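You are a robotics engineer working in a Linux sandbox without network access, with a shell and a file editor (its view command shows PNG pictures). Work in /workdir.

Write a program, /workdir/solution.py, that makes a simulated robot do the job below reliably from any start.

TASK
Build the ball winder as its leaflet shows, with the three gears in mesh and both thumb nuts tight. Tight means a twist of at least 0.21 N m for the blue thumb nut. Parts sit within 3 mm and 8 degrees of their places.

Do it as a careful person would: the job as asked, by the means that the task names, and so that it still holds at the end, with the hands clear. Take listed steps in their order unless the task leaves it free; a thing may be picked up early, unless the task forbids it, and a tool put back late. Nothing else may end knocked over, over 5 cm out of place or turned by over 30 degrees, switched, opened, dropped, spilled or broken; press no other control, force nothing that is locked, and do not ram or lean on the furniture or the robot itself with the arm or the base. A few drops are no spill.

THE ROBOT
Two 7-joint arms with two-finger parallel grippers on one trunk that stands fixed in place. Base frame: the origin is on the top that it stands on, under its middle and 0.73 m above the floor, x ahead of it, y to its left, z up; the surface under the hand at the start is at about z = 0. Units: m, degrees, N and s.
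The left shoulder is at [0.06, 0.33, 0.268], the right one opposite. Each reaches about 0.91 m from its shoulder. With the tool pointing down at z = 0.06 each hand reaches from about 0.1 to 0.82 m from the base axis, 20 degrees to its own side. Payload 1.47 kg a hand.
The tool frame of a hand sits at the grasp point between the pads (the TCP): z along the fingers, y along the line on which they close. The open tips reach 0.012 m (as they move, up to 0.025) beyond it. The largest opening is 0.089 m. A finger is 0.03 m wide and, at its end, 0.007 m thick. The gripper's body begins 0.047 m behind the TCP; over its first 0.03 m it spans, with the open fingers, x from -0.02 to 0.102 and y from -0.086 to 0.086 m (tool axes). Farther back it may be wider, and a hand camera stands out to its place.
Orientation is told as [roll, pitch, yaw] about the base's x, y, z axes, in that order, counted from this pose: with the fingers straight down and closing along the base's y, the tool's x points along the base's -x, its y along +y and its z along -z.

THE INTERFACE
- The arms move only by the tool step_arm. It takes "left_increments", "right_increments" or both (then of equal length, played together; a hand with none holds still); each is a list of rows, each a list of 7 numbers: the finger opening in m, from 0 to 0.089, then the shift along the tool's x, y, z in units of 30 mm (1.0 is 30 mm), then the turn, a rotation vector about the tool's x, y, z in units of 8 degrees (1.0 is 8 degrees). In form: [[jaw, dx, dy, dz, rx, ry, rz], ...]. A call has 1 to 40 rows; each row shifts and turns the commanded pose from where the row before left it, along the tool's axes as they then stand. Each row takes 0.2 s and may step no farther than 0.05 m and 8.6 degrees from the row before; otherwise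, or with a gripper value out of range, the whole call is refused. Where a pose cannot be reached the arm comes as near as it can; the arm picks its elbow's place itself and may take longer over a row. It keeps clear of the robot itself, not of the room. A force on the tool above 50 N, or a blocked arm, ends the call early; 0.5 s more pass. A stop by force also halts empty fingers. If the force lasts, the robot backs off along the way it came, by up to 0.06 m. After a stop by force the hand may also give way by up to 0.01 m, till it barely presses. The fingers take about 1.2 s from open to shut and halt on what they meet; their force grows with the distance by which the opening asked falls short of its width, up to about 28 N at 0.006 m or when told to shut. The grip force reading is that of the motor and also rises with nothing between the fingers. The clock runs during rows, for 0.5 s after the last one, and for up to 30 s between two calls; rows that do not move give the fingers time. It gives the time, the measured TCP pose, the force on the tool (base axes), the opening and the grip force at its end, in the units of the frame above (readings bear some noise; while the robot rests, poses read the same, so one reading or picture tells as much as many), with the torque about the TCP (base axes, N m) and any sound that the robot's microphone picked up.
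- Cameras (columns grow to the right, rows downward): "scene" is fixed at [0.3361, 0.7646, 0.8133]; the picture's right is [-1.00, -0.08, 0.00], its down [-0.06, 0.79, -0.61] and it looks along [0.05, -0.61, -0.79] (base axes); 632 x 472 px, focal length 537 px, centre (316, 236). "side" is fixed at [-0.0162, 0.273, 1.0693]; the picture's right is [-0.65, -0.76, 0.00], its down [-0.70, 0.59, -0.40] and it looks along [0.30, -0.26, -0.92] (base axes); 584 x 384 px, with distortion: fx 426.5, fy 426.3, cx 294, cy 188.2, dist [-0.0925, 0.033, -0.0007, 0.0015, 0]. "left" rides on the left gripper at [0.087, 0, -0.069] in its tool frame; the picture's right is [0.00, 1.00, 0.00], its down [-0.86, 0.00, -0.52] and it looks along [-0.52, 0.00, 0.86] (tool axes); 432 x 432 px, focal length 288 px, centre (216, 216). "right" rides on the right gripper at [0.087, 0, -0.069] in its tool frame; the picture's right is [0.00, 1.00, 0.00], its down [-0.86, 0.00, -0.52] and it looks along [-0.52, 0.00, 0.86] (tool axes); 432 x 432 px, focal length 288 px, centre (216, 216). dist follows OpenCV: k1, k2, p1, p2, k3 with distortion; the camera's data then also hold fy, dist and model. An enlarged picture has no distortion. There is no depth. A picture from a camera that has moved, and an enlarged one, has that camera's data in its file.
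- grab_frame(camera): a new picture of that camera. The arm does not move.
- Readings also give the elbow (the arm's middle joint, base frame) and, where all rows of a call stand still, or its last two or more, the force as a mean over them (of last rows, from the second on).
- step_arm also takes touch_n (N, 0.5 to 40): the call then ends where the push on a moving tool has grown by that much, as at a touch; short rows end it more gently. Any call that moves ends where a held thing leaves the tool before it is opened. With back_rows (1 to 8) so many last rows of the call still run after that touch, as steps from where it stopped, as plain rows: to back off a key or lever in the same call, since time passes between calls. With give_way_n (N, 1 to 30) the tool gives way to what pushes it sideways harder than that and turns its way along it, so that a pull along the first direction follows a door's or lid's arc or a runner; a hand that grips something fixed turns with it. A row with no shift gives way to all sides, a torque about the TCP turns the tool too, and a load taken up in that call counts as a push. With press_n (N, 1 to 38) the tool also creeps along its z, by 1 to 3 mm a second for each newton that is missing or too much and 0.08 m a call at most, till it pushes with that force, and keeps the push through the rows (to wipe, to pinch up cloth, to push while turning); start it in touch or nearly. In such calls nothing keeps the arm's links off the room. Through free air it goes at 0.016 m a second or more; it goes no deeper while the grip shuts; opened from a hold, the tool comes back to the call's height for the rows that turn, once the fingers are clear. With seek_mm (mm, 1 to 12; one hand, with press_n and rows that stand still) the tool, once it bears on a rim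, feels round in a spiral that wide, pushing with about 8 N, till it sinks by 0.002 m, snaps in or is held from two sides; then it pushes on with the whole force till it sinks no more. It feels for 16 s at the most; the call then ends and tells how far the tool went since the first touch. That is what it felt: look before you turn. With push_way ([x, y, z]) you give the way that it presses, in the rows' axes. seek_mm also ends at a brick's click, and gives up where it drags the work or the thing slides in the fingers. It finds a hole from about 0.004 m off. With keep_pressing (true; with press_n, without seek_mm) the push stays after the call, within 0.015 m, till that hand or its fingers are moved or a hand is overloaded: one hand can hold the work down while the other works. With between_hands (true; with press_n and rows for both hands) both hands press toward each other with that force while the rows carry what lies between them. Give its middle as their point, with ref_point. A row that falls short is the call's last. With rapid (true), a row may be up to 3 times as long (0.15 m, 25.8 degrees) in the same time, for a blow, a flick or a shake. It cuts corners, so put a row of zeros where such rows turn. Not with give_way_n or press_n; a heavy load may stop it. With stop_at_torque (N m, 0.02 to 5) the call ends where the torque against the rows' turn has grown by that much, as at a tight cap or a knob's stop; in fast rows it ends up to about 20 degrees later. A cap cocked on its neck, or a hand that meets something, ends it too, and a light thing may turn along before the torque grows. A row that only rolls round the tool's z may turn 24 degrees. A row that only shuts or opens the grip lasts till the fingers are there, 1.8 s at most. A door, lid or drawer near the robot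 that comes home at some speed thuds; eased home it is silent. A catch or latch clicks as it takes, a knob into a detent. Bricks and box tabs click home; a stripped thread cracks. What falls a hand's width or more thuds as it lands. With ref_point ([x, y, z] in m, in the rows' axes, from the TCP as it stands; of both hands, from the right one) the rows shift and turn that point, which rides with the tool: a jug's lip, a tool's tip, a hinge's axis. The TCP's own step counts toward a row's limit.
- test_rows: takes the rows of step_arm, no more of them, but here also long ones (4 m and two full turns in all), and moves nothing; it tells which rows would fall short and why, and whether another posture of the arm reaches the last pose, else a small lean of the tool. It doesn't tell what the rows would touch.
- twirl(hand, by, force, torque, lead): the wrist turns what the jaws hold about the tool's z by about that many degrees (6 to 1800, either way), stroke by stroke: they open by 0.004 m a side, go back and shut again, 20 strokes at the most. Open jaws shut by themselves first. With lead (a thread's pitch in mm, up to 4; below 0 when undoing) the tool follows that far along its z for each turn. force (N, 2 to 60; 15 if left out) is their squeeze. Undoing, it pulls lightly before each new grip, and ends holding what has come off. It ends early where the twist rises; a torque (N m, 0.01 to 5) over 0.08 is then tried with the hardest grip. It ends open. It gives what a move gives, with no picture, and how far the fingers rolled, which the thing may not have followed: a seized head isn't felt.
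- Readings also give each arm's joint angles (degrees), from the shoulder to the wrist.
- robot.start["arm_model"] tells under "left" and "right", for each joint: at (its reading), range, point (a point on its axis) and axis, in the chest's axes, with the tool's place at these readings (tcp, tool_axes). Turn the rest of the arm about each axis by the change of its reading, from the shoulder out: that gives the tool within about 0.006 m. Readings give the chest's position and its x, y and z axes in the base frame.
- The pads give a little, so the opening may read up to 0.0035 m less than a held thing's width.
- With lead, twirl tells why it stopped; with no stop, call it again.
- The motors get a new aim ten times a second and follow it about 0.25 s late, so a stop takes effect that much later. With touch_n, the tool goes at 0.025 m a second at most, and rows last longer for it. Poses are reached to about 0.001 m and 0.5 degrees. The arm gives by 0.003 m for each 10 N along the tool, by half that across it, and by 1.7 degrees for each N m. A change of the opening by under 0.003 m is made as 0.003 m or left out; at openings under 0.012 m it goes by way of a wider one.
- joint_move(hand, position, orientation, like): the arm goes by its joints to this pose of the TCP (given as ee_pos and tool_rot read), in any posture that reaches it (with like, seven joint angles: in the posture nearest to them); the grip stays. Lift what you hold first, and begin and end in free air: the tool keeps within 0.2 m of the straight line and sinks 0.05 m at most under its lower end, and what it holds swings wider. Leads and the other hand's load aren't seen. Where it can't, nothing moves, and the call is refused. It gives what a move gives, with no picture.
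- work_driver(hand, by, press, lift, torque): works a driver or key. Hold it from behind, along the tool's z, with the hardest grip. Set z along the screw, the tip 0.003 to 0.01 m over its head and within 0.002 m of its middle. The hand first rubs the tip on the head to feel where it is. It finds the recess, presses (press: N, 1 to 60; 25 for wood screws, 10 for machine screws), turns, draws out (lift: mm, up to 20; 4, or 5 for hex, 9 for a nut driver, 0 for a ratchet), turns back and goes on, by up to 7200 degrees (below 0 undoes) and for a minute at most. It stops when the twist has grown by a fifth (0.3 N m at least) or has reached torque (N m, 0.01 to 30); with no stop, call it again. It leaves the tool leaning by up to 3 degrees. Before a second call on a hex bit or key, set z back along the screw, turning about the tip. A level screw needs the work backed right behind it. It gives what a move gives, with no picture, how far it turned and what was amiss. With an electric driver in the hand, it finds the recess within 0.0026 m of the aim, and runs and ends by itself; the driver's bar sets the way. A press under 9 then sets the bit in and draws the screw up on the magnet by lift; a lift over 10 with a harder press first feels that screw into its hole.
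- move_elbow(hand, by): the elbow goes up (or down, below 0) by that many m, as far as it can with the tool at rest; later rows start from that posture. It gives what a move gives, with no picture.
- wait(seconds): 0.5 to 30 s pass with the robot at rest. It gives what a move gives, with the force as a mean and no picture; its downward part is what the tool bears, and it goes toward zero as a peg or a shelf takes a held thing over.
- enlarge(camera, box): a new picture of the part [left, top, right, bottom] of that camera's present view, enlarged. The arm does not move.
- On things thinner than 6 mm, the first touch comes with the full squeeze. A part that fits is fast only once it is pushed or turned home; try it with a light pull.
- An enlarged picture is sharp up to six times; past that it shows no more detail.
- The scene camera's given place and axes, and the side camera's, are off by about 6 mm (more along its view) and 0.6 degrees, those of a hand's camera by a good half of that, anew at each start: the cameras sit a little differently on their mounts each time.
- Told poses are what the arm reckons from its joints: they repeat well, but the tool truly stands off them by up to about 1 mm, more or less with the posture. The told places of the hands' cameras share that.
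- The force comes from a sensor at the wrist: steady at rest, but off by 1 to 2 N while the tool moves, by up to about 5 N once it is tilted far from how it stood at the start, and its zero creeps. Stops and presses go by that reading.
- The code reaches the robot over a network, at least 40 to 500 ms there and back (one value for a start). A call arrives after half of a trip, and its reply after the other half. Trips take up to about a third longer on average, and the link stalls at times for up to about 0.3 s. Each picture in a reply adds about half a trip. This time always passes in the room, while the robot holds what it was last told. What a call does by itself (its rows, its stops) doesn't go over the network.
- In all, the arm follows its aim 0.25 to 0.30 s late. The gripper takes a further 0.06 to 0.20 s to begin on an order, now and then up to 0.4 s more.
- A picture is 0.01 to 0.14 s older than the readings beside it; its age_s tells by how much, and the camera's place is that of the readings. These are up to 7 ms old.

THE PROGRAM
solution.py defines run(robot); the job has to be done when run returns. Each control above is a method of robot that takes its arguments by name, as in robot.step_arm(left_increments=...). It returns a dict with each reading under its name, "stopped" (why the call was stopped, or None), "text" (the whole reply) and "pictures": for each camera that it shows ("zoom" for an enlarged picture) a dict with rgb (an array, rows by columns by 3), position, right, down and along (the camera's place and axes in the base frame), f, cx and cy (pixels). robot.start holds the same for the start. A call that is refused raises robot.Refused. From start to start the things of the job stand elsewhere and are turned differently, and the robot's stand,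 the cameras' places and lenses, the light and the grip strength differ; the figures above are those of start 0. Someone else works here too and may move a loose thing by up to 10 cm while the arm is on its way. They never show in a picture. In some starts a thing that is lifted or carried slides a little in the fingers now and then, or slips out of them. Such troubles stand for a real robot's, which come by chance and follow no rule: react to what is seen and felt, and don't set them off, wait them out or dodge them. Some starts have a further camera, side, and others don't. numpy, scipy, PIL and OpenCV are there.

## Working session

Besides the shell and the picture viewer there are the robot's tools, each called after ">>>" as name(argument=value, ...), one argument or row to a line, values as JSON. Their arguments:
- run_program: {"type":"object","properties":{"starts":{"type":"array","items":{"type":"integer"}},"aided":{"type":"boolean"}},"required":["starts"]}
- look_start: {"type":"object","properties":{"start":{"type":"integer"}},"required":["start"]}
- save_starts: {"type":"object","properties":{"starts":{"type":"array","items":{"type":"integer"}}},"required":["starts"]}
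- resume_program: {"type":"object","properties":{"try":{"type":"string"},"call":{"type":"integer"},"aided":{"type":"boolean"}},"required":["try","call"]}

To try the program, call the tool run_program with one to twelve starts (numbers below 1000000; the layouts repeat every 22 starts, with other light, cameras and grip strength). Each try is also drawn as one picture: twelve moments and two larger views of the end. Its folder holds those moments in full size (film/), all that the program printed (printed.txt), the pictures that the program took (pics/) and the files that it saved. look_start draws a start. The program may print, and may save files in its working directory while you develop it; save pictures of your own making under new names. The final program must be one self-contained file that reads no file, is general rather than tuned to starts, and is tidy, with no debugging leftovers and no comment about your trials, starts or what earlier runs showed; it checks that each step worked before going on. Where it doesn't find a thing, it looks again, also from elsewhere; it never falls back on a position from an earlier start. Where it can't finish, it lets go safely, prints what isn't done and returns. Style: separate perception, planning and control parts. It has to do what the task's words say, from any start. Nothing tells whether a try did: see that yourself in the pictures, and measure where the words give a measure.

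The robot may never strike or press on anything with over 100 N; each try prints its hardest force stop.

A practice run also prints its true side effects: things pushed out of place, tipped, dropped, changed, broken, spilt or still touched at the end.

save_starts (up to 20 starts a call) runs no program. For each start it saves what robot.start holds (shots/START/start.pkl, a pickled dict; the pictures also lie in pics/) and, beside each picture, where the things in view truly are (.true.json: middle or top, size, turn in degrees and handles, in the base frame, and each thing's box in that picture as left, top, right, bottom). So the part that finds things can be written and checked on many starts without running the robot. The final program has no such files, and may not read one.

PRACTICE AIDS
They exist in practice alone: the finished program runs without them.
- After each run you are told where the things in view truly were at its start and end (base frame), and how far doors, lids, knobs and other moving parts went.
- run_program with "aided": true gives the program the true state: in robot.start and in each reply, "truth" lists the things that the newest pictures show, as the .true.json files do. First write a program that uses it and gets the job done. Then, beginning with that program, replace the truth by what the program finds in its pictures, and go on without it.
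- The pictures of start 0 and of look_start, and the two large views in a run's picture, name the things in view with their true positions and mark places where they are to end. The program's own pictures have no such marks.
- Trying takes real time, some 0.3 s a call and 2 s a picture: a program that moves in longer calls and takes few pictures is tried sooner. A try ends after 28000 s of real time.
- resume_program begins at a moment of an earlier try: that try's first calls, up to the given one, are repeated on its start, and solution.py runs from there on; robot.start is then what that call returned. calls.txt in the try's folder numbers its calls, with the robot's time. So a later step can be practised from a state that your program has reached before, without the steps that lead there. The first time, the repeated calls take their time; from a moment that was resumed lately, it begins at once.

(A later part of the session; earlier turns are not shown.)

>>> run_program(
  starts=[5063,308,310,317,320,323,325,326],
)

```text
start 5063: the program ran to its end; ended at 1786 s after 947 calls; force stops 0; side effects: none; picture: runs/042_start5063/film.png
truly, at the start (base frame, m): flanged brass bush middle [0.305, 0.416, 0.024], turned -30.0 degrees; flanged brass bush middle [0.241, 0.343, 0.024], turned -70.0 degrees; flanged brass bush middle [0.477, 0.076, 0.024], turned -70.0 degrees; large crank gear middle [0.275, 0.227, 0.035], turned 171.0 degrees; white idler gear middle [0.439, 0.172, 0.022], turned -143.0 degrees; black spool gear middle [0.496, 0.385, 0.023], turned 120.0 degrees; steel axle washer middle [0.175, 0.08, 0.019], turned -90.0 degrees; steel axle washer middle [0.175, 0.02, 0.019], turned -90.0 degrees; crank grip middle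 [0.508, 0.236, 0.037], turned 73.0 degrees; slanted spool head middle [0.411, -0.16, 0.064], turned 90.0 degrees; spool disc middle [0.199, -0.454, 0.017], turned -29.0 degrees; winding spool middle [0.351, -0.426, 0.048], turned 88.0 degrees; wire yarn guide middle [0.285, -0.39, 0.08], turned -90.0 degrees; green tension post middle [0.333, -0.284, 0.035], turned 83.0 degrees; green tension post middle [0.231, -0.216, 0.035], turned 173.0 degrees; blue thumb nut middle [0.125, 0.027, 0.014], turned -25.0 degrees
truly, at the end (base frame, m): flanged brass bush middle [0.305, -0.023, 0.044], turned 95.0 degrees; flanged brass bush middle [0.305, 0.062, 0.044], turned -71.0 degrees; flanged brass bush middle [0.305, -0.076, 0.044], turned 65.0 degrees; large crank gear middle [0.305, 0.062, 0.059], turned -90.0 degrees; white idler gear middle [0.305, -0.023, 0.045], turned 39.0 degrees; black spool gear middle [0.306, -0.076, 0.047], turned -179.0 degrees; steel axle washer middle [0.305, -0.023, 0.06], turned -7.0 degrees; steel axle washer middle [0.305, 0.062, 0.06], turned -115.0 degrees; crank grip middle [0.305, 0.103, 0.072], turned -125.0 degrees; slanted spool head middle [0.306, -0.08, 0.104], turned -89.0 degrees; spool disc middle [0.306, -0.08, 0.114], turned 75.0 degrees; winding spool middle [0.306, -0.101, 0.158], turned 152.0 degrees; wire yarn guide middle [0.249, -0.136, 0.083], turned 90.0 degrees; green tension post middle [0.243, -0.05, 0.04], turned 77.0 degrees; green tension post middle [0.243, -0.092, 0.04], turned -82.0 degrees; blue thumb nut middle [0.305, 0.062, 0.072], turned -106.0 degrees
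The ball winder is built.

start 308: the program ran to its end; ended at 1711 s after 892 calls; force stops 0; side effects: none; picture: runs/042_start308/film.png
truly, at the start (base frame, m): flanged brass bush middle [0.232, 0.357, 0.024], turned -105.0 degrees; flanged brass bush middle [0.431, 0.221, 0.024], turned -127.0 degrees; flanged brass bush middle [0.17, -0.012, 0.015], turned -179.0 degrees; large crank gear middle [0.336, 0.287, 0.035], turned 174.0 degrees; white idler gear middle [0.419, 0.481, 0.019], turned -95.0 degrees; black spool gear middle [0.502, 0.204, 0.023], turned 38.0 degrees; steel axle washer middle [0.225, 0.13, 0.019], turned -90.0 degrees; steel axle washer middle [0.225, 0.07, 0.019], turned -90.0 degrees; crank grip middle [0.474, 0.398, 0.037], turned -114.0 degrees; slanted spool head middle [0.193, -0.27, 0.064], turned 132.0 degrees; spool disc middle [0.485, -0.096, 0.019], turned 123.0 degrees; winding spool middle [0.265, -0.374, 0.048], turned 123.0 degrees; wire yarn guide middle [0.335, -0.34, 0.08], turned -90.0 degrees; green tension post middle [0.175, 0.099, 0.026], turned 56.0 degrees; green tension post middle [0.428, -0.244, 0.035], turned 66.0 degrees; blue thumb nut middle [0.504, 0.051, 0.02], turned 95.0 degrees
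truly, at the end (base frame, m): flanged brass bush middle [0.355, 0.111, 0.044], turned 164.0 degrees; flanged brass bush middle [0.355, -0.026, 0.044], turned -156.0 degrees; flanged brass bush middle [0.355, 0.026, 0.044], turned -117.0 degrees; large crank gear middle [0.355, 0.111, 0.059], turned -89.0 degrees; white idler gear middle [0.355, 0.026, 0.045], turned -116.0 degrees; black spool gear middle [0.355, -0.026, 0.047], turned -180.0 degrees; steel axle washer middle [0.355, 0.111, 0.06], turned -135.0 degrees; steel axle washer middle [0.355, 0.026, 0.06], turned -135.0 degrees; crank grip middle [0.355, 0.152, 0.072], turned -70.0 degrees; slanted spool head middle [0.356, -0.03, 0.104], turned -90.0 degrees; spool disc middle [0.356, -0.03, 0.114], turned 24.0 degrees; winding spool middle [0.356, -0.051, 0.158], turned 168.0 degrees; wire yarn guide middle [0.299, -0.087, 0.083], turned 88.0 degrees; green tension post middle [0.293, 0.0, 0.04], turned -60.0 degrees; green tension post middle [0.292, -0.043, 0.04], turned 126.0 degrees; blue thumb nut middle [0.355, 0.027, 0.072], turned 17.0 degrees
The ball winder is built.

start 310: the program ran to its end; ended at 1699 s after 900 calls; force stops 0; side effects: none; picture: runs/042_start310/film.png
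truly, at the start (base frame, m): flanged brass bush middle [0.506, 0.364, 0.024], turned -150.0 degrees; flanged brass bush middle [0.434, 0.222, 0.024], turned 90.0 degrees; flanged brass bush middle [0.198, 0.262, 0.024], turned -111.0 degrees; large crank gear middle [0.35, 0.31, 0.035], turned -90.0 degrees; white idler gear middle [0.498, 0.447, 0.022], turned -43.0 degrees; black spool gear middle [0.272, 0.462, 0.023], turned -47.0 degrees; steel axle washer middle [0.225, 0.13, 0.019], turned -90.0 degrees; steel axle washer middle [0.225, 0.07, 0.019], turned -90.0 degrees; crank grip middle [0.208, 0.385, 0.037], turned 68.0 degrees; slanted spool head middle [0.517, 0.074, 0.064], turned -135.0 degrees; spool disc middle [0.472, -0.315, 0.019], turned 111.0 degrees; winding spool middle [0.304, -0.164, 0.048], turned 100.0 degrees; wire yarn guide middle [0.335, -0.34, 0.08], turned -90.0 degrees; green tension post middle [0.151, -0.066, 0.008], turned -94.0 degrees; green tension post middle [0.306, -0.35, 0.035], turned -83.0 degrees; blue thumb nut middle [0.194, -0.177, 0.02], turned -24.0 degrees
truly, at the end (base frame, m): flanged brass bush middle [0.356, 0.028, 0.044], turned -149.0 degrees; flanged brass bush middle [0.356, -0.025, 0.044], turned -76.0 degrees; flanged brass bush middle [0.355, 0.112, 0.044], turned -95.0 degrees; large crank gear middle [0.355, 0.112, 0.059], turned -90.0 degrees; white idler gear middle [0.356, 0.028, 0.045], turned 116.0 degrees; black spool gear middle [0.356, -0.025, 0.047], turned 89.0 degrees; steel axle washer middle [0.355, 0.112, 0.06], turned -166.0 degrees; steel axle washer middle [0.355, 0.028, 0.06], turned -135.0 degrees; crank grip middle [0.356, 0.153, 0.072], turned -38.0 degrees; slanted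 spool head middle [0.356, -0.029, 0.104], turned -91.0 degrees; spool disc middle [0.355, -0.029, 0.114], turned 171.0 degrees; winding spool middle [0.356, -0.05, 0.158], turned 9.0 degrees; wire yarn guide middle [0.3, -0.085, 0.083], turned 89.0 degrees; green tension post middle [0.293, -0.041, 0.04], turned 79.0 degrees; green tension post middle [0.294, 0.001, 0.04], turned -134.0 degrees; blue thumb nut middle [0.355, 0.028, 0.072], turned 91.0 degrees
The ball winder is built.

start 317: the program ran to its end; ended at 1961 s after 994 calls; force stops 0; side effects: none; picture: runs/042_start317/film.png
truly, at the start (base frame, m): flanged brass bush middle [0.175, 0.231, 0.024], turned 135.0 degrees; flanged brass bush middle [0.408, 0.344, 0.024], turned -129.0 degrees; flanged brass bush middle [0.352, 0.505, 0.024], turned -132.0 degrees; large crank gear middle [0.264, 0.354, 0.035], turned 111.0 degrees; white idler gear middle [0.498, 0.464, 0.022], turned -156.0 degrees; black spool gear middle [0.185, 0.492, 0.023], turned -155.0 degrees; steel axle washer middle [0.175, 0.18, 0.019], turned -90.0 degrees; steel axle washer middle [0.175, 0.12, 0.019], turned -90.0 degrees; crank grip middle [0.491, 0.036, 0.037], turned 8.0 degrees; slanted spool head middle [0.295, -0.191, 0.064], turned -13.0 degrees; spool disc middle [0.184, -0.33, 0.019], turned 60.0 degrees; winding spool middle [0.096, -0.189, 0.016], turned -87.0 degrees; wire yarn guide middle [0.285, -0.29, 0.08], turned -90.0 degrees; green tension post middle [0.153, -0.054, 0.035], turned 115.0 degrees; green tension post middle [0.379, -0.337, 0.035], turned 77.0 degrees; blue thumb nut middle [0.423, 0.25, 0.02], turned 142.0 degrees
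truly, at the end (base frame, m): flanged brass bush middle [0.305, 0.077, 0.044], turned -135.0 degrees; flanged brass bush middle [0.305, 0.025, 0.044], turned 113.0 degrees; flanged brass bush middle [0.305, 0.162, 0.044], turned 43.0 degrees; large crank gear middle [0.304, 0.162, 0.059], turned -90.0 degrees; white idler gear middle [0.304, 0.077, 0.045], turned -167.0 degrees; black spool gear middle [0.305, 0.025, 0.047], turned -180.0 degrees; steel axle washer middle [0.305, 0.162, 0.06], turned -47.0 degrees; steel axle washer middle [0.305, 0.077, 0.06], turned -135.0 degrees; crank grip middle [0.304, 0.203, 0.072], turned -67.0 degrees; slanted spool head middle [0.306, 0.021, 0.104], turned -90.0 degrees; spool disc middle [0.305, 0.02, 0.114], turned -180.0 degrees; winding spool middle [0.306, 0.0, 0.158], turned -135.0 degrees; wire yarn guide middle [0.249, -0.037, 0.083], turned 90.0 degrees; green tension post middle [0.243, 0.05, 0.04], turned 101.0 degrees; green tension post middle [0.243, 0.008, 0.04], turned -103.0 degrees; blue thumb nut middle [0.305, 0.077, 0.072], turned -120.0 degrees
The ball winder is built.

start 320: the program ran to its end; ended at 1809 s after 972 calls; force stops 0; side effects: none; picture: runs/042_start320/film.png
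truly, at the start (base frame, m): flanged brass bush middle [0.318, 0.483, 0.015], turned -135.0 degrees; flanged brass bush middle [0.453, 0.146, 0.024], turned -11.0 degrees; flanged brass bush middle [0.122, -0.026, 0.019], turned -131.0 degrees; large crank gear middle [0.3, 0.31, 0.035], turned -90.0 degrees; white idler gear middle [0.177, 0.295, 0.022], turned 159.0 degrees; black spool gear middle [0.141, 0.459, 0.023], turned 30.0 degrees; steel axle washer middle [0.175, 0.13, 0.019], turned -90.0 degrees; steel axle washer middle [0.175, 0.07, 0.019], turned -90.0 degrees; crank grip middle [0.179, 0.369, 0.037], turned -57.0 degrees; slanted spool head middle [0.138, -0.16, 0.064], turned -64.0 degrees; spool disc middle [0.432, -0.092, 0.019], turned 103.0 degrees; winding spool middle [0.208, -0.138, 0.048], turned 106.0 degrees; wire yarn guide middle [0.285, -0.34, 0.08], turned -90.0 degrees; green tension post middle [0.484, -0.278, 0.035], turned 156.0 degrees; green tension post middle [0.317, -0.287, 0.035], turned -83.0 degrees; blue thumb nut middle [0.276, 0.215, 0.02], turned -12.0 degrees
truly, at the end (base frame, m): flanged brass bush middle [0.305, 0.028, 0.044], turned -6.0 degrees; flanged brass bush middle [0.306, -0.025, 0.044], turned 108.0 degrees; flanged brass bush middle [0.305, 0.112, 0.044], turned 132.0 degrees; large crank gear middle [0.306, 0.112, 0.059], turned -90.0 degrees; white idler gear middle [0.305, 0.028, 0.045], turned -141.0 degrees; black spool gear middle [0.306, -0.025, 0.047], turned -1.0 degrees; steel axle washer middle [0.305, 0.112, 0.06], turned -59.0 degrees; steel axle washer middle [0.305, 0.027, 0.06], turned 116.0 degrees; crank grip middle [0.305, 0.153, 0.072], turned -99.0 degrees; slanted spool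 head middle [0.306, -0.029, 0.104], turned -91.0 degrees; spool disc middle [0.307, -0.029, 0.114], turned -30.0 degrees; winding spool middle [0.306, -0.05, 0.158], turned 153.0 degrees; wire yarn guide middle [0.249, -0.086, 0.083], turned 90.0 degrees; green tension post middle [0.244, 0.0, 0.04], turned -81.0 degrees; green tension post middle [0.243, -0.042, 0.04], turned 7.0 degrees; blue thumb nut middle [0.305, 0.027, 0.072], turned 27.0 degrees
The ball winder is built.

start 323: the program ran to its end; ended at 1548 s after 836 calls; force stops 0; side effects: none; picture: runs/042_start323/film.png
truly, at the start (base frame, m): flanged brass bush middle [0.259, 0.334, 0.024], turned 86.0 degrees; flanged brass bush middle [0.494, 0.345, 0.024], turned -47.0 degrees; flanged brass bush middle [0.489, 0.229, 0.024], turned 77.0 degrees; large crank gear middle [0.35, 0.31, 0.035], turned -90.0 degrees; white idler gear middle [0.225, 0.469, 0.022], turned 173.0 degrees; black spool gear middle [0.493, 0.475, 0.022], turned 138.0 degrees; steel axle washer middle [0.225, 0.13, 0.019], turned -90.0 degrees; steel axle washer middle [0.225, 0.07, 0.019], turned -90.0 degrees; crank grip middle [0.536, 0.284, 0.037], turned 28.0 degrees; slanted spool head middle [0.393, -0.306, 0.064], turned 37.0 degrees; spool disc middle [0.189, -0.133, 0.019], turned 88.0 degrees; winding spool middle [0.218, -0.028, 0.048], turned -179.0 degrees; wire yarn guide middle [0.335, -0.34, 0.08], turned -90.0 degrees; green tension post middle [0.177, 0.043, 0.026], turned 41.0 degrees; green tension post middle [0.431, -0.238, 0.035], turned 98.0 degrees; blue thumb nut middle [0.505, -0.111, 0.02], turned 19.0 degrees
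truly, at the end (base frame, m): flanged brass bush middle [0.355, 0.112, 0.044], turned 71.0 degrees; flanged brass bush middle [0.355, -0.025, 0.044], turned -92.0 degrees; flanged brass bush middle [0.356, 0.027, 0.044], turned -14.0 degrees; large crank gear middle [0.355, 0.112, 0.059], turned -91.0 degrees; white idler gear middle [0.356, 0.027, 0.045], turned 167.0 degrees; black spool gear middle [0.356, -0.025, 0.047], turned 180.0 degrees; steel axle washer middle [0.355, 0.112, 0.06], turned -106.0 degrees; steel axle washer middle [0.355, 0.027, 0.06], turned -133.0 degrees; crank grip middle [0.356, 0.153, 0.072], turned 84.0 degrees; slanted spool head middle [0.356, -0.029, 0.104], turned -90.0 degrees; spool disc middle [0.356, -0.03, 0.114], turned -30.0 degrees; winding spool middle [0.356, -0.05, 0.158], turned 92.0 degrees; wire yarn guide middle [0.299, -0.086, 0.083], turned 90.0 degrees; green tension post middle [0.294, -0.042, 0.04], turned -34.0 degrees; green tension post middle [0.293, 0.0, 0.04], turned 158.0 degrees; blue thumb nut middle [0.355, 0.027, 0.072], turned -21.0 degrees
The ball winder is built.

start 325: the program ran to its end; ended at 1903 s after 859 calls; force stops 0; side effects: none; picture: runs/042_start325/film.png
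truly, at the start (base frame, m): flanged brass bush middle [0.232, 0.354, 0.024], turned -73.0 degrees; flanged brass bush middle [0.365, 0.308, 0.024], turned -150.0 degrees; flanged brass bush middle [0.489, 0.053, 0.024], turned 86.0 degrees; large crank gear middle [0.35, 0.21, 0.035], turned -90.0 degrees; white idler gear middle [0.544, 0.348, 0.022], turned 141.0 degrees; black spool gear middle [0.477, 0.227, 0.023], turned -6.0 degrees; steel axle washer middle [0.225, 0.03, 0.019], turned -90.0 degrees; steel axle washer middle [0.225, -0.03, 0.019], turned -90.0 degrees; crank grip middle [0.5, 0.155, 0.037], turned 31.0 degrees; slanted spool head middle [0.289, -0.287, 0.064], turned 150.0 degrees; spool disc middle [0.207, -0.191, 0.019], turned -10.0 degrees; winding spool middle [0.512, -0.132, 0.048], turned 156.0 degrees; wire yarn guide middle [0.335, -0.44, 0.08], turned -90.0 degrees; green tension post middle [0.541, -0.262, 0.035], turned -26.0 degrees; green tension post middle [0.27, -0.342, 0.035], turned 169.0 degrees; blue thumb nut middle [0.174, -0.08, 0.014], turned 0.0 degrees
truly, at the end (base frame, m): flanged brass bush middle [0.355, 0.012, 0.044], turned -14.0 degrees; flanged brass bush middle [0.355, -0.072, 0.044], turned 0.0 degrees; flanged brass bush middle [0.355, -0.125, 0.044], turned -33.0 degrees; large crank gear middle [0.355, 0.012, 0.059], turned -90.0 degrees; white idler gear middle [0.355, -0.073, 0.045], turned 89.0 degrees; black spool gear middle [0.355, -0.125, 0.047], turned -90.0 degrees; steel axle washer middle [0.355, 0.012, 0.06], turned -2.0 degrees; steel axle washer middle [0.355, -0.073, 0.06], turned -46.0 degrees; crank grip middle [0.355, 0.053, 0.072], turned 107.0 degrees; slanted spool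 head middle [0.355, -0.128, 0.104], turned -90.0 degrees; spool disc middle [0.355, -0.129, 0.114], turned 51.0 degrees; winding spool middle [0.354, -0.149, 0.158], turned -51.0 degrees; wire yarn guide middle [0.299, -0.186, 0.083], turned -90.0 degrees; green tension post middle [0.293, -0.142, 0.04], turned 33.0 degrees; green tension post middle [0.293, -0.1, 0.04], turned -116.0 degrees; blue thumb nut middle [0.355, 0.012, 0.072], turned -63.0 degrees
The ball winder is built.

start 326: the program ran to its end; ended at 2248 s after 1015 calls; force stops 0; side effects: none; picture: runs/042_start326/film.png
truly, at the start (base frame, m): flanged brass bush middle [0.232, 0.248, 0.024], turned 88.0 degrees; flanged brass bush middle [0.389, 0.367, 0.024], turned 174.0 degrees; flanged brass bush middle [0.189, -0.026, 0.024], turned 52.0 degrees; large crank gear middle [0.392, 0.237, 0.035], turned -32.0 degrees; white idler gear middle [0.525, 0.394, 0.022], turned 159.0 degrees; black spool gear middle [0.248, 0.412, 0.023], turned 180.0 degrees; steel axle washer middle [0.225, 0.08, 0.019], turned -90.0 degrees; steel axle washer middle [0.225, 0.02, 0.019], turned -90.0 degrees; crank grip middle [0.209, 0.129, 0.037], turned -84.0 degrees; slanted spool head middle [0.508, -0.313, 0.064], turned 69.0 degrees; spool disc middle [0.414, -0.443, 0.019], turned -103.0 degrees; winding spool middle [0.291, -0.367, 0.048], turned 34.0 degrees; wire yarn guide middle [0.335, -0.39, 0.08], turned -90.0 degrees; green tension post middle [0.279, -0.31, 0.035], turned -167.0 degrees; green tension post middle [0.423, -0.342, 0.035], turned -138.0 degrees; blue thumb nut middle [0.204, -0.207, 0.02], turned -59.0 degrees
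truly, at the end (base frame, m): flanged brass bush middle [0.355, -0.022, 0.044], turned 26.0 degrees; flanged brass bush middle [0.355, 0.062, 0.044], turned -179.0 degrees; flanged brass bush middle [0.355, -0.075, 0.044], turned -23.0 degrees; large crank gear middle [0.355, 0.062, 0.059], turned -90.0 degrees; white idler gear middle [0.355, -0.022, 0.045], turned -38.0 degrees; black spool gear middle [0.355, -0.075, 0.047], turned 90.0 degrees; steel axle washer middle [0.355, -0.022, 0.06], turned -179.0 degrees; steel axle washer middle [0.354, 0.062, 0.06], turned 27.0 degrees; crank grip middle [0.355, 0.103, 0.072], turned 126.0 degrees; slanted spool head middle [0.356, -0.079, 0.104], turned -90.0 degrees; spool disc middle [0.356, -0.079, 0.114], turned 15.0 degrees; winding spool middle [0.356, -0.1, 0.158], turned 48.0 degrees; wire yarn guide middle [0.299, -0.135, 0.083], turned -90.0 degrees; green tension post middle [0.293, -0.092, 0.04], turned -47.0 degrees; green tension post middle [0.293, -0.049, 0.04], turned -18.0 degrees; blue thumb nut middle [0.355, 0.062, 0.072], turned 132.0 degrees
The ball winder is built.
```

```bash
cd /workdir/runs; grep -E "TROUBLE|RECOVER|SHOVE|CRASH|UNSURE|gone|search|MISS|POSTURE|REFUSED|try_travel" 042_*/notes.txt | cut -c1-200; grep -c "torque asked" 042_*/notes.txt
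```

```text
042_start308/notes.txt:#118 POSTURE [-20.  -5.  33. 108.   1.  89. -24.] [-10.  -5.  23. 108.   1.  89. -24.]
042_start308/notes.txt:#139 POSTURE [ 63.   1. -13. 122.   0.  57.  80.] [ 48.   1.   2. 122.  -0.  57.  80.]
042_start308/notes.txt:#192 TROUBLE no way for the right arm
042_start308/notes.txt:#247 REFUSED joint_move it found no way there; nothing moved
042_start308/notes.txt:#247 REFUSED joint_move it found no way there; nothing moved
042_start308/notes.txt:#335 POSTURE [ 24.   0.   3. 122.  -0.  58. -67.] [ 44.   0. -16. 121.  -0.  58. -67.]
042_start308/notes.txt:#336 POSTURE [ 10.   0.  29. 122.  -0.  58.  -8.] [ 48.   0. -10. 122.   0.  58.  -9.]
042_start308/notes.txt:#337 POSTURE [ -5.   0.  55. 122.  -1.  58.  51.] [ 53.   0.  -3. 122.  -0.  58.  50.]
042_start308/notes.txt:#467 POSTURE [  8.   3.   9.  98.   3.  82. -20.] [ -2.   3.  20.  98.   2.  82. -19.]
042_start308/notes.txt:#555 POSTURE [ 38.  -1. -46. 118. -74.  -6.  59.] [ 12.  -1. -19. 118. -72.  -7.  57.]
042_start308/notes.txt:#556 POSTURE [  61.    1.  -76.  116. -108.  -47.   25.] [   7.    0.  -22.  116. -108.  -46.   25.]
042_start308/notes.txt:#574 REFUSED joint_move it found no way there; nothing moved
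042_start308/notes.txt:#613 TROUBLE the spool disc slipped from the fingers
042_start308/notes.txt:#613 search spool disc
042_start308/notes.txt:#696 TROUBLE no way for the left arm
042_start308/notes.txt:#696 RECOVER no way for the left arm
042_start308/notes.txt:#702 POSTURE [ 67.   3. -42. 125. -22.  91. 152.] [ 55.   3. -29. 125. -22.  92. 153.]
042_start308/notes.txt:#777 POSTURE [ 20.   4.   6.  99.  -0.  72. -27.] [  8.   4.  18.  98.  -1.  73. -27.]
042_start308/notes.txt:#868 POSTURE [  6.   1.  20. 134. -31. -57.  39.] [-14.   2.  40. 134. -31. -57.  38.]
042_start310/notes.txt:#116 POSTURE [-20.  -5.  32. 108.   2.  89. -25.] [ -9.  -5.  22. 107.   1.  89. -24.]
042_start310/notes.txt:#158 POSTURE [ 11.  -2. -16. 126.  -0.  55. -34.] [ -5.  -1.   1. 126.   0.  55. -34.]
042_start310/notes.txt:#240 REFUSED joint_move it found no way there; nothing moved
042_start310/notes.txt:#240 REFUSED joint_move it found no way there; nothing moved
042_start310/notes.txt:#265 POSTURE [ -77.   -1.   62.  125.    1.   55. -144.] [ -54.   -0.   39.  125.    0.   55. -144.]
042_start310/notes.txt:#302 POSTURE [  9.   2.   3. 125. -34.   9.  24.] [ -5.   2.  17. 124. -35.   9.  26.]
042_start310/notes.txt:#323 REFUSED joint_move it found no way there; nothing moved
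042_start310/notes.txt:#324 POSTURE [ 15.  -0.  -6. 133. -57.  -1.  -1.] [ 33.  -0. -23. 133. -56.  -1.  -1.]
042_start310/notes.txt:#325 POSTURE [  4.   0.  19. 129. -38.  19.  17.] [ 39.   0. -16. 130. -39.  19.  17.]
042_start310/notes.txt:#326 POSTURE [ -7.   0.  44. 126. -20.  38.  34.] [ 45.   0.  -8. 125. -19.  39.  34.]
042_start310/notes.txt:#367 POSTURE [ 54.   1.  -4. 123.   1.  56. -85.] [ 72.   2. -22. 123.   1.  56. -86.]
042_start310/notes.txt:#461 POSTURE [ 47.   1.   6. 113.   1.  67. -55.] [ 32.   1.  22. 113.   1.  67. -55.]
042_start310/notes.txt:#754 POSTURE [ 72.  -1.   4. 127. -36.  83. 136.] [ 55.  -1.  21. 127. -36.  82. 136.]
042_start317/notes.txt:#140 REFUSED joint_move it found no way there; nothing moved
042_start317/notes.txt:#213 REFUSED joint_move it found no way there; nothing moved
042_start317/notes.txt:#248 remeasure crank gear 2 score 0.34 0.01 support 0.44 0.02 (263.39 355.20 8.26) tilt 0.00@-115 yaw 111.2 -> (261.79 355.09 8.18) tilt 0.00@-114 yaw 111.5 UNSURE
042_start317/notes.txt:#248 TROUBLE the crank gear does not lie as it did
042_start317/notes.txt:#252 POSTURE [ -0.  -4.  28. 106.  -8.  78.  -3.] [ 10.  -4.  18. 106.  -9.  77.  -2.]
042_start317/notes.txt:#262 gone crank gear (263.39 355.20 8.26) tilt 0.00@-115 yaw 111.2
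042_start317/notes.txt:#262 search crank gear
042_start317/notes.txt:#348 TROUBLE the idler gear slipped from the fingers
042_start317/notes.txt:#348 search idler gear
042_start317/notes.txt:#429 REFUSED joint_move it found no way there; nothing moved
042_start317/notes.txt:#784 POSTURE [ 23.  -3.   7. 109.  -6.  74.  -2.] [ 35.  -3.  -4. 109.  -7.  74.  -1.]
042_start317/notes.txt:#935 TROUBLE the fingers did not close on the yarn guide
042_start320/notes.txt:#3 POSTURE [ 19.   1.  11.  92.   0.  88. -79.] [ 29.   1.   0.  93.   1.  87. -80.]
042_start320/notes.txt:#77 POSTURE [  90.    1.  -39.  120.    9.   73. -101.] [ 101.    1.  -50.  120.    9.   73. -101.]
042_start320/notes.txt:#163 REFUSED joint_move it found no way there; nothing moved
042_start320/notes.txt:#166 POSTURE [-17.  -0.  67. 136.  48. -10.  17.] [-31.  -0.  81. 136.  50. -10.  14.]
042_start320/notes.txt:#220 TROUBLE the brass bush slipped from the fingers
042_start320/notes.txt:#220 search brass bush
042_start320/notes.txt:#339 remeasure crank gear 2 score 0.32 0.00 support 0.45 0.02 (299.32 310.51 9.64) tilt 0.00@122 yaw -89.9 -> (300.05 311.23 9.73) tilt 0.00@129 yaw -89.8 UNSURE
042_start320/notes.txt:#339 TROUBLE the crank gear does not lie as it did
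042_start320/notes.txt:#348 gone crank gear (299.32 310.51 9.64) tilt 0.00@122 yaw -89.9
042_start320/notes.txt:#348 search crank gear
042_start320/notes.txt:#485 POSTURE [  1.  -1.  13. 106.  17.  99. -26.] [ 12.  -1.   3. 106.  18.  99. -26.]
042_start320/notes.txt:#628 POSTURE [ -2.   3.  -4. 119.   7.  74.  21.] [-13.   3.   7. 118.   7.  74.  22.]
042_start320/notes.txt:#650 REFUSED joint_move it found no way there; nothing moved
042_start320/notes.txt:#700 REFUSED joint_move it found no way there; nothing moved
042_start320/notes.txt:#737 REFUSED joint_move it found no way there; nothing moved
042_start320/notes.txt:#738 REFUSED joint_move it found no way there; nothing moved
042_start320/notes.txt:#860 POSTURE [ 65.   1.   3. 117.  -7.  55.  -0.] [ 55.   1.  14. 117.  -7.  55.  -0.]
042_start323/notes.txt:#116 POSTURE [-19.  -5.  32. 108.   2.  89. -25.] [ -9.  -5.  22. 108.   1.  89. -24.]
042_start323/notes.txt:#136 POSTURE [ 35.  -2. -11. 125.   0.  56.  61.] [  8.  -2.  16. 125.   1.  56.  61.]
042_start323/notes.txt:#137 POSTURE [ 75.   1. -25. 122.   0.  57.  65.] [ 60.   1.  -9. 123.   0.  56.  65.]
042_start323/notes.txt:#182 TROUBLE no way for the right arm
042_start323/notes.txt:#182 TROUBLE no way for the right arm
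042_start323/notes.txt:#184 POSTURE [  2.   3. -56. 121. -50.  15.  58.] [ -9.   2. -44. 121. -52.  16.  60.]
042_start323/notes.txt:#203 REFUSED joint_move it found no way there; nothing moved
042_start323/notes.txt:#238 REFUSED joint_move it found no way there; nothing moved
042_start323/notes.txt:#238 REFUSED joint_move it found no way there; nothing moved
042_start323/notes.txt:#276 REFUSED joint_move it found no way there; nothing moved
042_start323/notes.txt:#276 REFUSED joint_move it found no way there; nothing moved
042_start323/notes.txt:#283 POSTURE [  23.   -1.   15.  119.   20.   59. -130.] [  34.   -1.    3.  119.   20.   59. -130.]
042_start323/notes.txt:#284 POSTURE [  19.    3.   22.  117.    9.   72. -144.] [  35.    2.    5.  117.   10.   72. -144.]
042_start323/notes.txt:#337 POSTURE [-24.   1.  75. 122.  -1.  58.  51.] [ -5.   0.  55. 122.  -1.  58.  50.]
042_start323/notes.txt:#377 POSTURE [ 58.   1.  -8. 123.   1.  56. -85.] [ 76.   2. -26. 122.   1.  56. -85.]
042_start323/notes.txt:#438 POSTURE [ 80.   1. -30. 122.   1.  57.  95.] [ 56.   1.  -6. 122.   0.  57.  96.]
042_start323/notes.txt:#476 TROUBLE no way for the left arm
042_start323/notes.txt:#476 RECOVER no way for the left arm
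042_start323/notes.txt:#690 POSTURE [ 47.   1.  16. 116.   0.  71. -12.] [ 36.   1.  26. 116.  -0.  71. -12.]
042_start323/notes.txt:#786 POSTURE [  9.   2.  40. 128.  39.  12. -98.] [ 19.   2.  29. 128.  39.  12. -98.]
042_start325/notes.txt:#63 POSTURE [ 18.  -2.  -6. 104.  11.  88. -51.] [ 28.  -2. -16. 104.  11.  88. -50.]
042_start325/notes.txt:#178 REFUSED joint_move it found no way there; nothing moved
042_start325/notes.txt:#389 POSTURE [ 49.  -1.  -0. 125.   0.  55. -11.] [ 37.  -1.  12. 126.   0.  55. -11.]
042_start325/notes.txt:#423 REFUSED joint_move it found no way there; nothing moved
042_start325/notes.txt:#486 POSTURE [ 16.  -2.  15.  99. -13.  71.   2.] [  3.  -2.  28.  99. -12.  71.   2.]
042_start325/notes.txt:#501 POSTURE [ 18.   0.   8. 102.   4.  80.   6.] [  7.   0.  19. 102.   3.  81.   7.]
042_start325/notes.txt:#563 POSTURE [  19.    3.    3.  121.   -0.   56. -143.] [   9.    4.   13.  120.   -1.   56. -143.]
042_start325/notes.txt:#623 REFUSED joint_move it found no way there; nothing moved
042_start325/notes.txt:#623 REFUSED joint_move it found no way there; nothing moved
042_start325/notes.txt:#788 POSTURE [ 81.   4. -11. 119. -16.  39.  -1.] [ 70.   4.   0. 119. -17.  39.  -0.]
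042_start325/notes.txt:#789 POSTURE [ 85.  -1. -15. 125. -27.  42. -51.] [ 67.  -1.   3. 125. -26.  41. -51.]
042_start325/notes.txt:#830 REFUSED joint_move it found no way there; nothing moved
042_start326/notes.txt:#177 TROUBLE the brass bush slipped from the fingers
042_start326/notes.txt:#178 search brass bush
042_start326/notes.txt:#216 remeasure brass bush 2 score 0.22 0.00 support 0.36 0.01 (389.83 366.88 8.51) tilt 0.00@154 yaw 0.0 -> (389.76 367.51 8.60) tilt 0.00@132 yaw 0.0 UNSURE
042_start326/notes.txt:#216 TROUBLE the brass bush does not lie as it did
042_start326/notes.txt:#270 gone brass bush (389.83 366.88 8.51) tilt 0.00@154 yaw 0.0
042_start326/notes.txt:#270 search brass bush
042_start326/notes.txt:#307 TROUBLE the brass bush slipped from the fingers
042_start326/notes.txt:#308 search brass bush
042_start326/notes.txt:#423 TROUBLE the idler gear slipped from the fingers
042_start326/notes.txt:#423 search idler gear
042_start326/notes.txt:#432 POSTURE [-82.  -1.  84. 123.   2.  58.  91.] [-65.  -1.  67. 123.   2.  57.  91.]
042_start326/notes.txt:#460 TROUBLE the idler gear slipped from the fingers
042_start326/notes.txt:#461 search idler gear
042_start326/notes.txt:#552 REFUSED joint_move it found no way there; nothing moved
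042_start326/notes.txt:#597 POSTURE [  21.   -3.   23.  127.    4.   59. -152.] [  34.   -3.   11.  127.    3.   59. -151.]
042_start326/notes.txt:#664 POSTURE [ 24.  -2.  10. 125.   1.  56. -79.] [ 10.  -2.  24. 126.   1.  57. -80.]
042_start326/notes.txt:#665 POSTURE [ 40.  -1.  -1. 125.   1.  57. -21.] [ 12.  -1.  27. 125.   1.  56. -22.]
042_start326/notes.txt:#666 POSTURE [ 56.  -0. -11. 124.   0.  57.  37.] [ 14.  -0.  30. 124.   1.  56.  36.]
042_start326/notes.txt:#667 POSTURE [ 72.   1. -22. 123.  -0.  57.  95.] [ 18.   1.  33. 123.  -1.  57.  96.]
042_start326/notes.txt:#705 POSTURE [ 37.  -3.  12. 125.   3.  58. -51.] [ 49.  -3.   0. 125.   2.  58. -50.]
042_start326/notes.txt:#768 POSTURE [ 75.  -1. -73. 127.  -1.  53. 113.] [ 47.  -1. -46. 127.  -0.  53. 112.]
042_start326/notes.txt:#914 POSTURE [ 80.   4. -12. 113. -15.  65. -76.] [ 68.   4.   0. 113. -16.  66. -76.]
042_start326/notes.txt:#989 REFUSED joint_move it found no way there; nothing moved
042_start5063/notes.txt:#31 POSTURE [148.   0. -85. 123.  -3.  59. -55.] [134.   0. -71. 123.  -3.  59. -55.]
042_start5063/notes.txt:#108 POSTURE [  35.    1.   -6.  115.    7.   76. -153.] [  14.    1.   15.  115.    6.   76. -153.]
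042_start5063/notes.txt:#139 POSTURE [ 75.   3. -17. 120.   1.  57.  13.] [ 62.   3.  -2. 120.  -0.  57.  14.]
042_start5063/notes.txt:#155 TROUBLE no way for the right arm
042_start5063/notes.txt:#174 REFUSED joint_move it found no way there; nothing moved
042_start5063/notes.txt:#174 REFUSED joint_move it found no way there; nothing moved
042_start5063/notes.txt:#197 TROUBLE no way for the right arm
042_start5063/notes.txt:#246 remeasure crank gear 2 score 0.33 0.01 support 0.45 0.02 (274.88 226.77 8.94) tilt 0.00@160 yaw 171.2 -> (275.65 225.06 8.82) tilt 0.00@151 yaw 170.9 UNSURE
042_start5063/notes.txt:#246 TROUBLE the crank gear does not lie as it did
042_start5063/notes.txt:#253 POSTURE [115.  -2. -52. 131.  11.  36. 144.] [101.  -1. -39. 131.  12.  36. 144.]
042_start5063/notes.txt:#259 gone crank gear (274.88 226.77 8.94) tilt 0.00@160 yaw 171.2
042_start5063/notes.txt:#259 search crank gear
042_start5063/notes.txt:#304 POSTURE [ 75.   0. -17. 122.   0.  58. -32.] [ 61.   0.  -3. 122.   0.  58. -32.]
042_start5063/notes.txt:#381 POSTURE [ 16.  -0.  20. 121.   2.  58.  15.] [ -9.  -1.  45. 122.   2.  58.  15.]
042_start5063/notes.txt:#457 POSTURE [ 84.  -2. -25.  93.  -1.  89. 134.] [ 64.  -1.  -6.  92.  -1.  90. 133.]
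042_start5063/notes.txt:#458 POSTURE [ 84.   2. -26. 122.   0.  57. 133.] [ 62.   2.  -4. 122.  -0.  57. 133.]
042_start5063/notes.txt:#578 POSTURE [ 36.   1.  32. 122.  -9.  59.   7.] [ 18.   1.  51. 122.  -9.  59.   7.]
042_start5063/notes.txt:#837 POSTURE [ 40.   1.  30. 113.   5.  54.  40.] [ 54.   0.  16. 113.   5.  54.  39.]
042_start308/notes.txt:2
042_start310/notes.txt:2
042_start317/notes.txt:2
042_start320/notes.txt:2
042_start323/notes.txt:2
042_start325/notes.txt:2
042_start326/notes.txt:2
042_start5063/notes.txt:2
```

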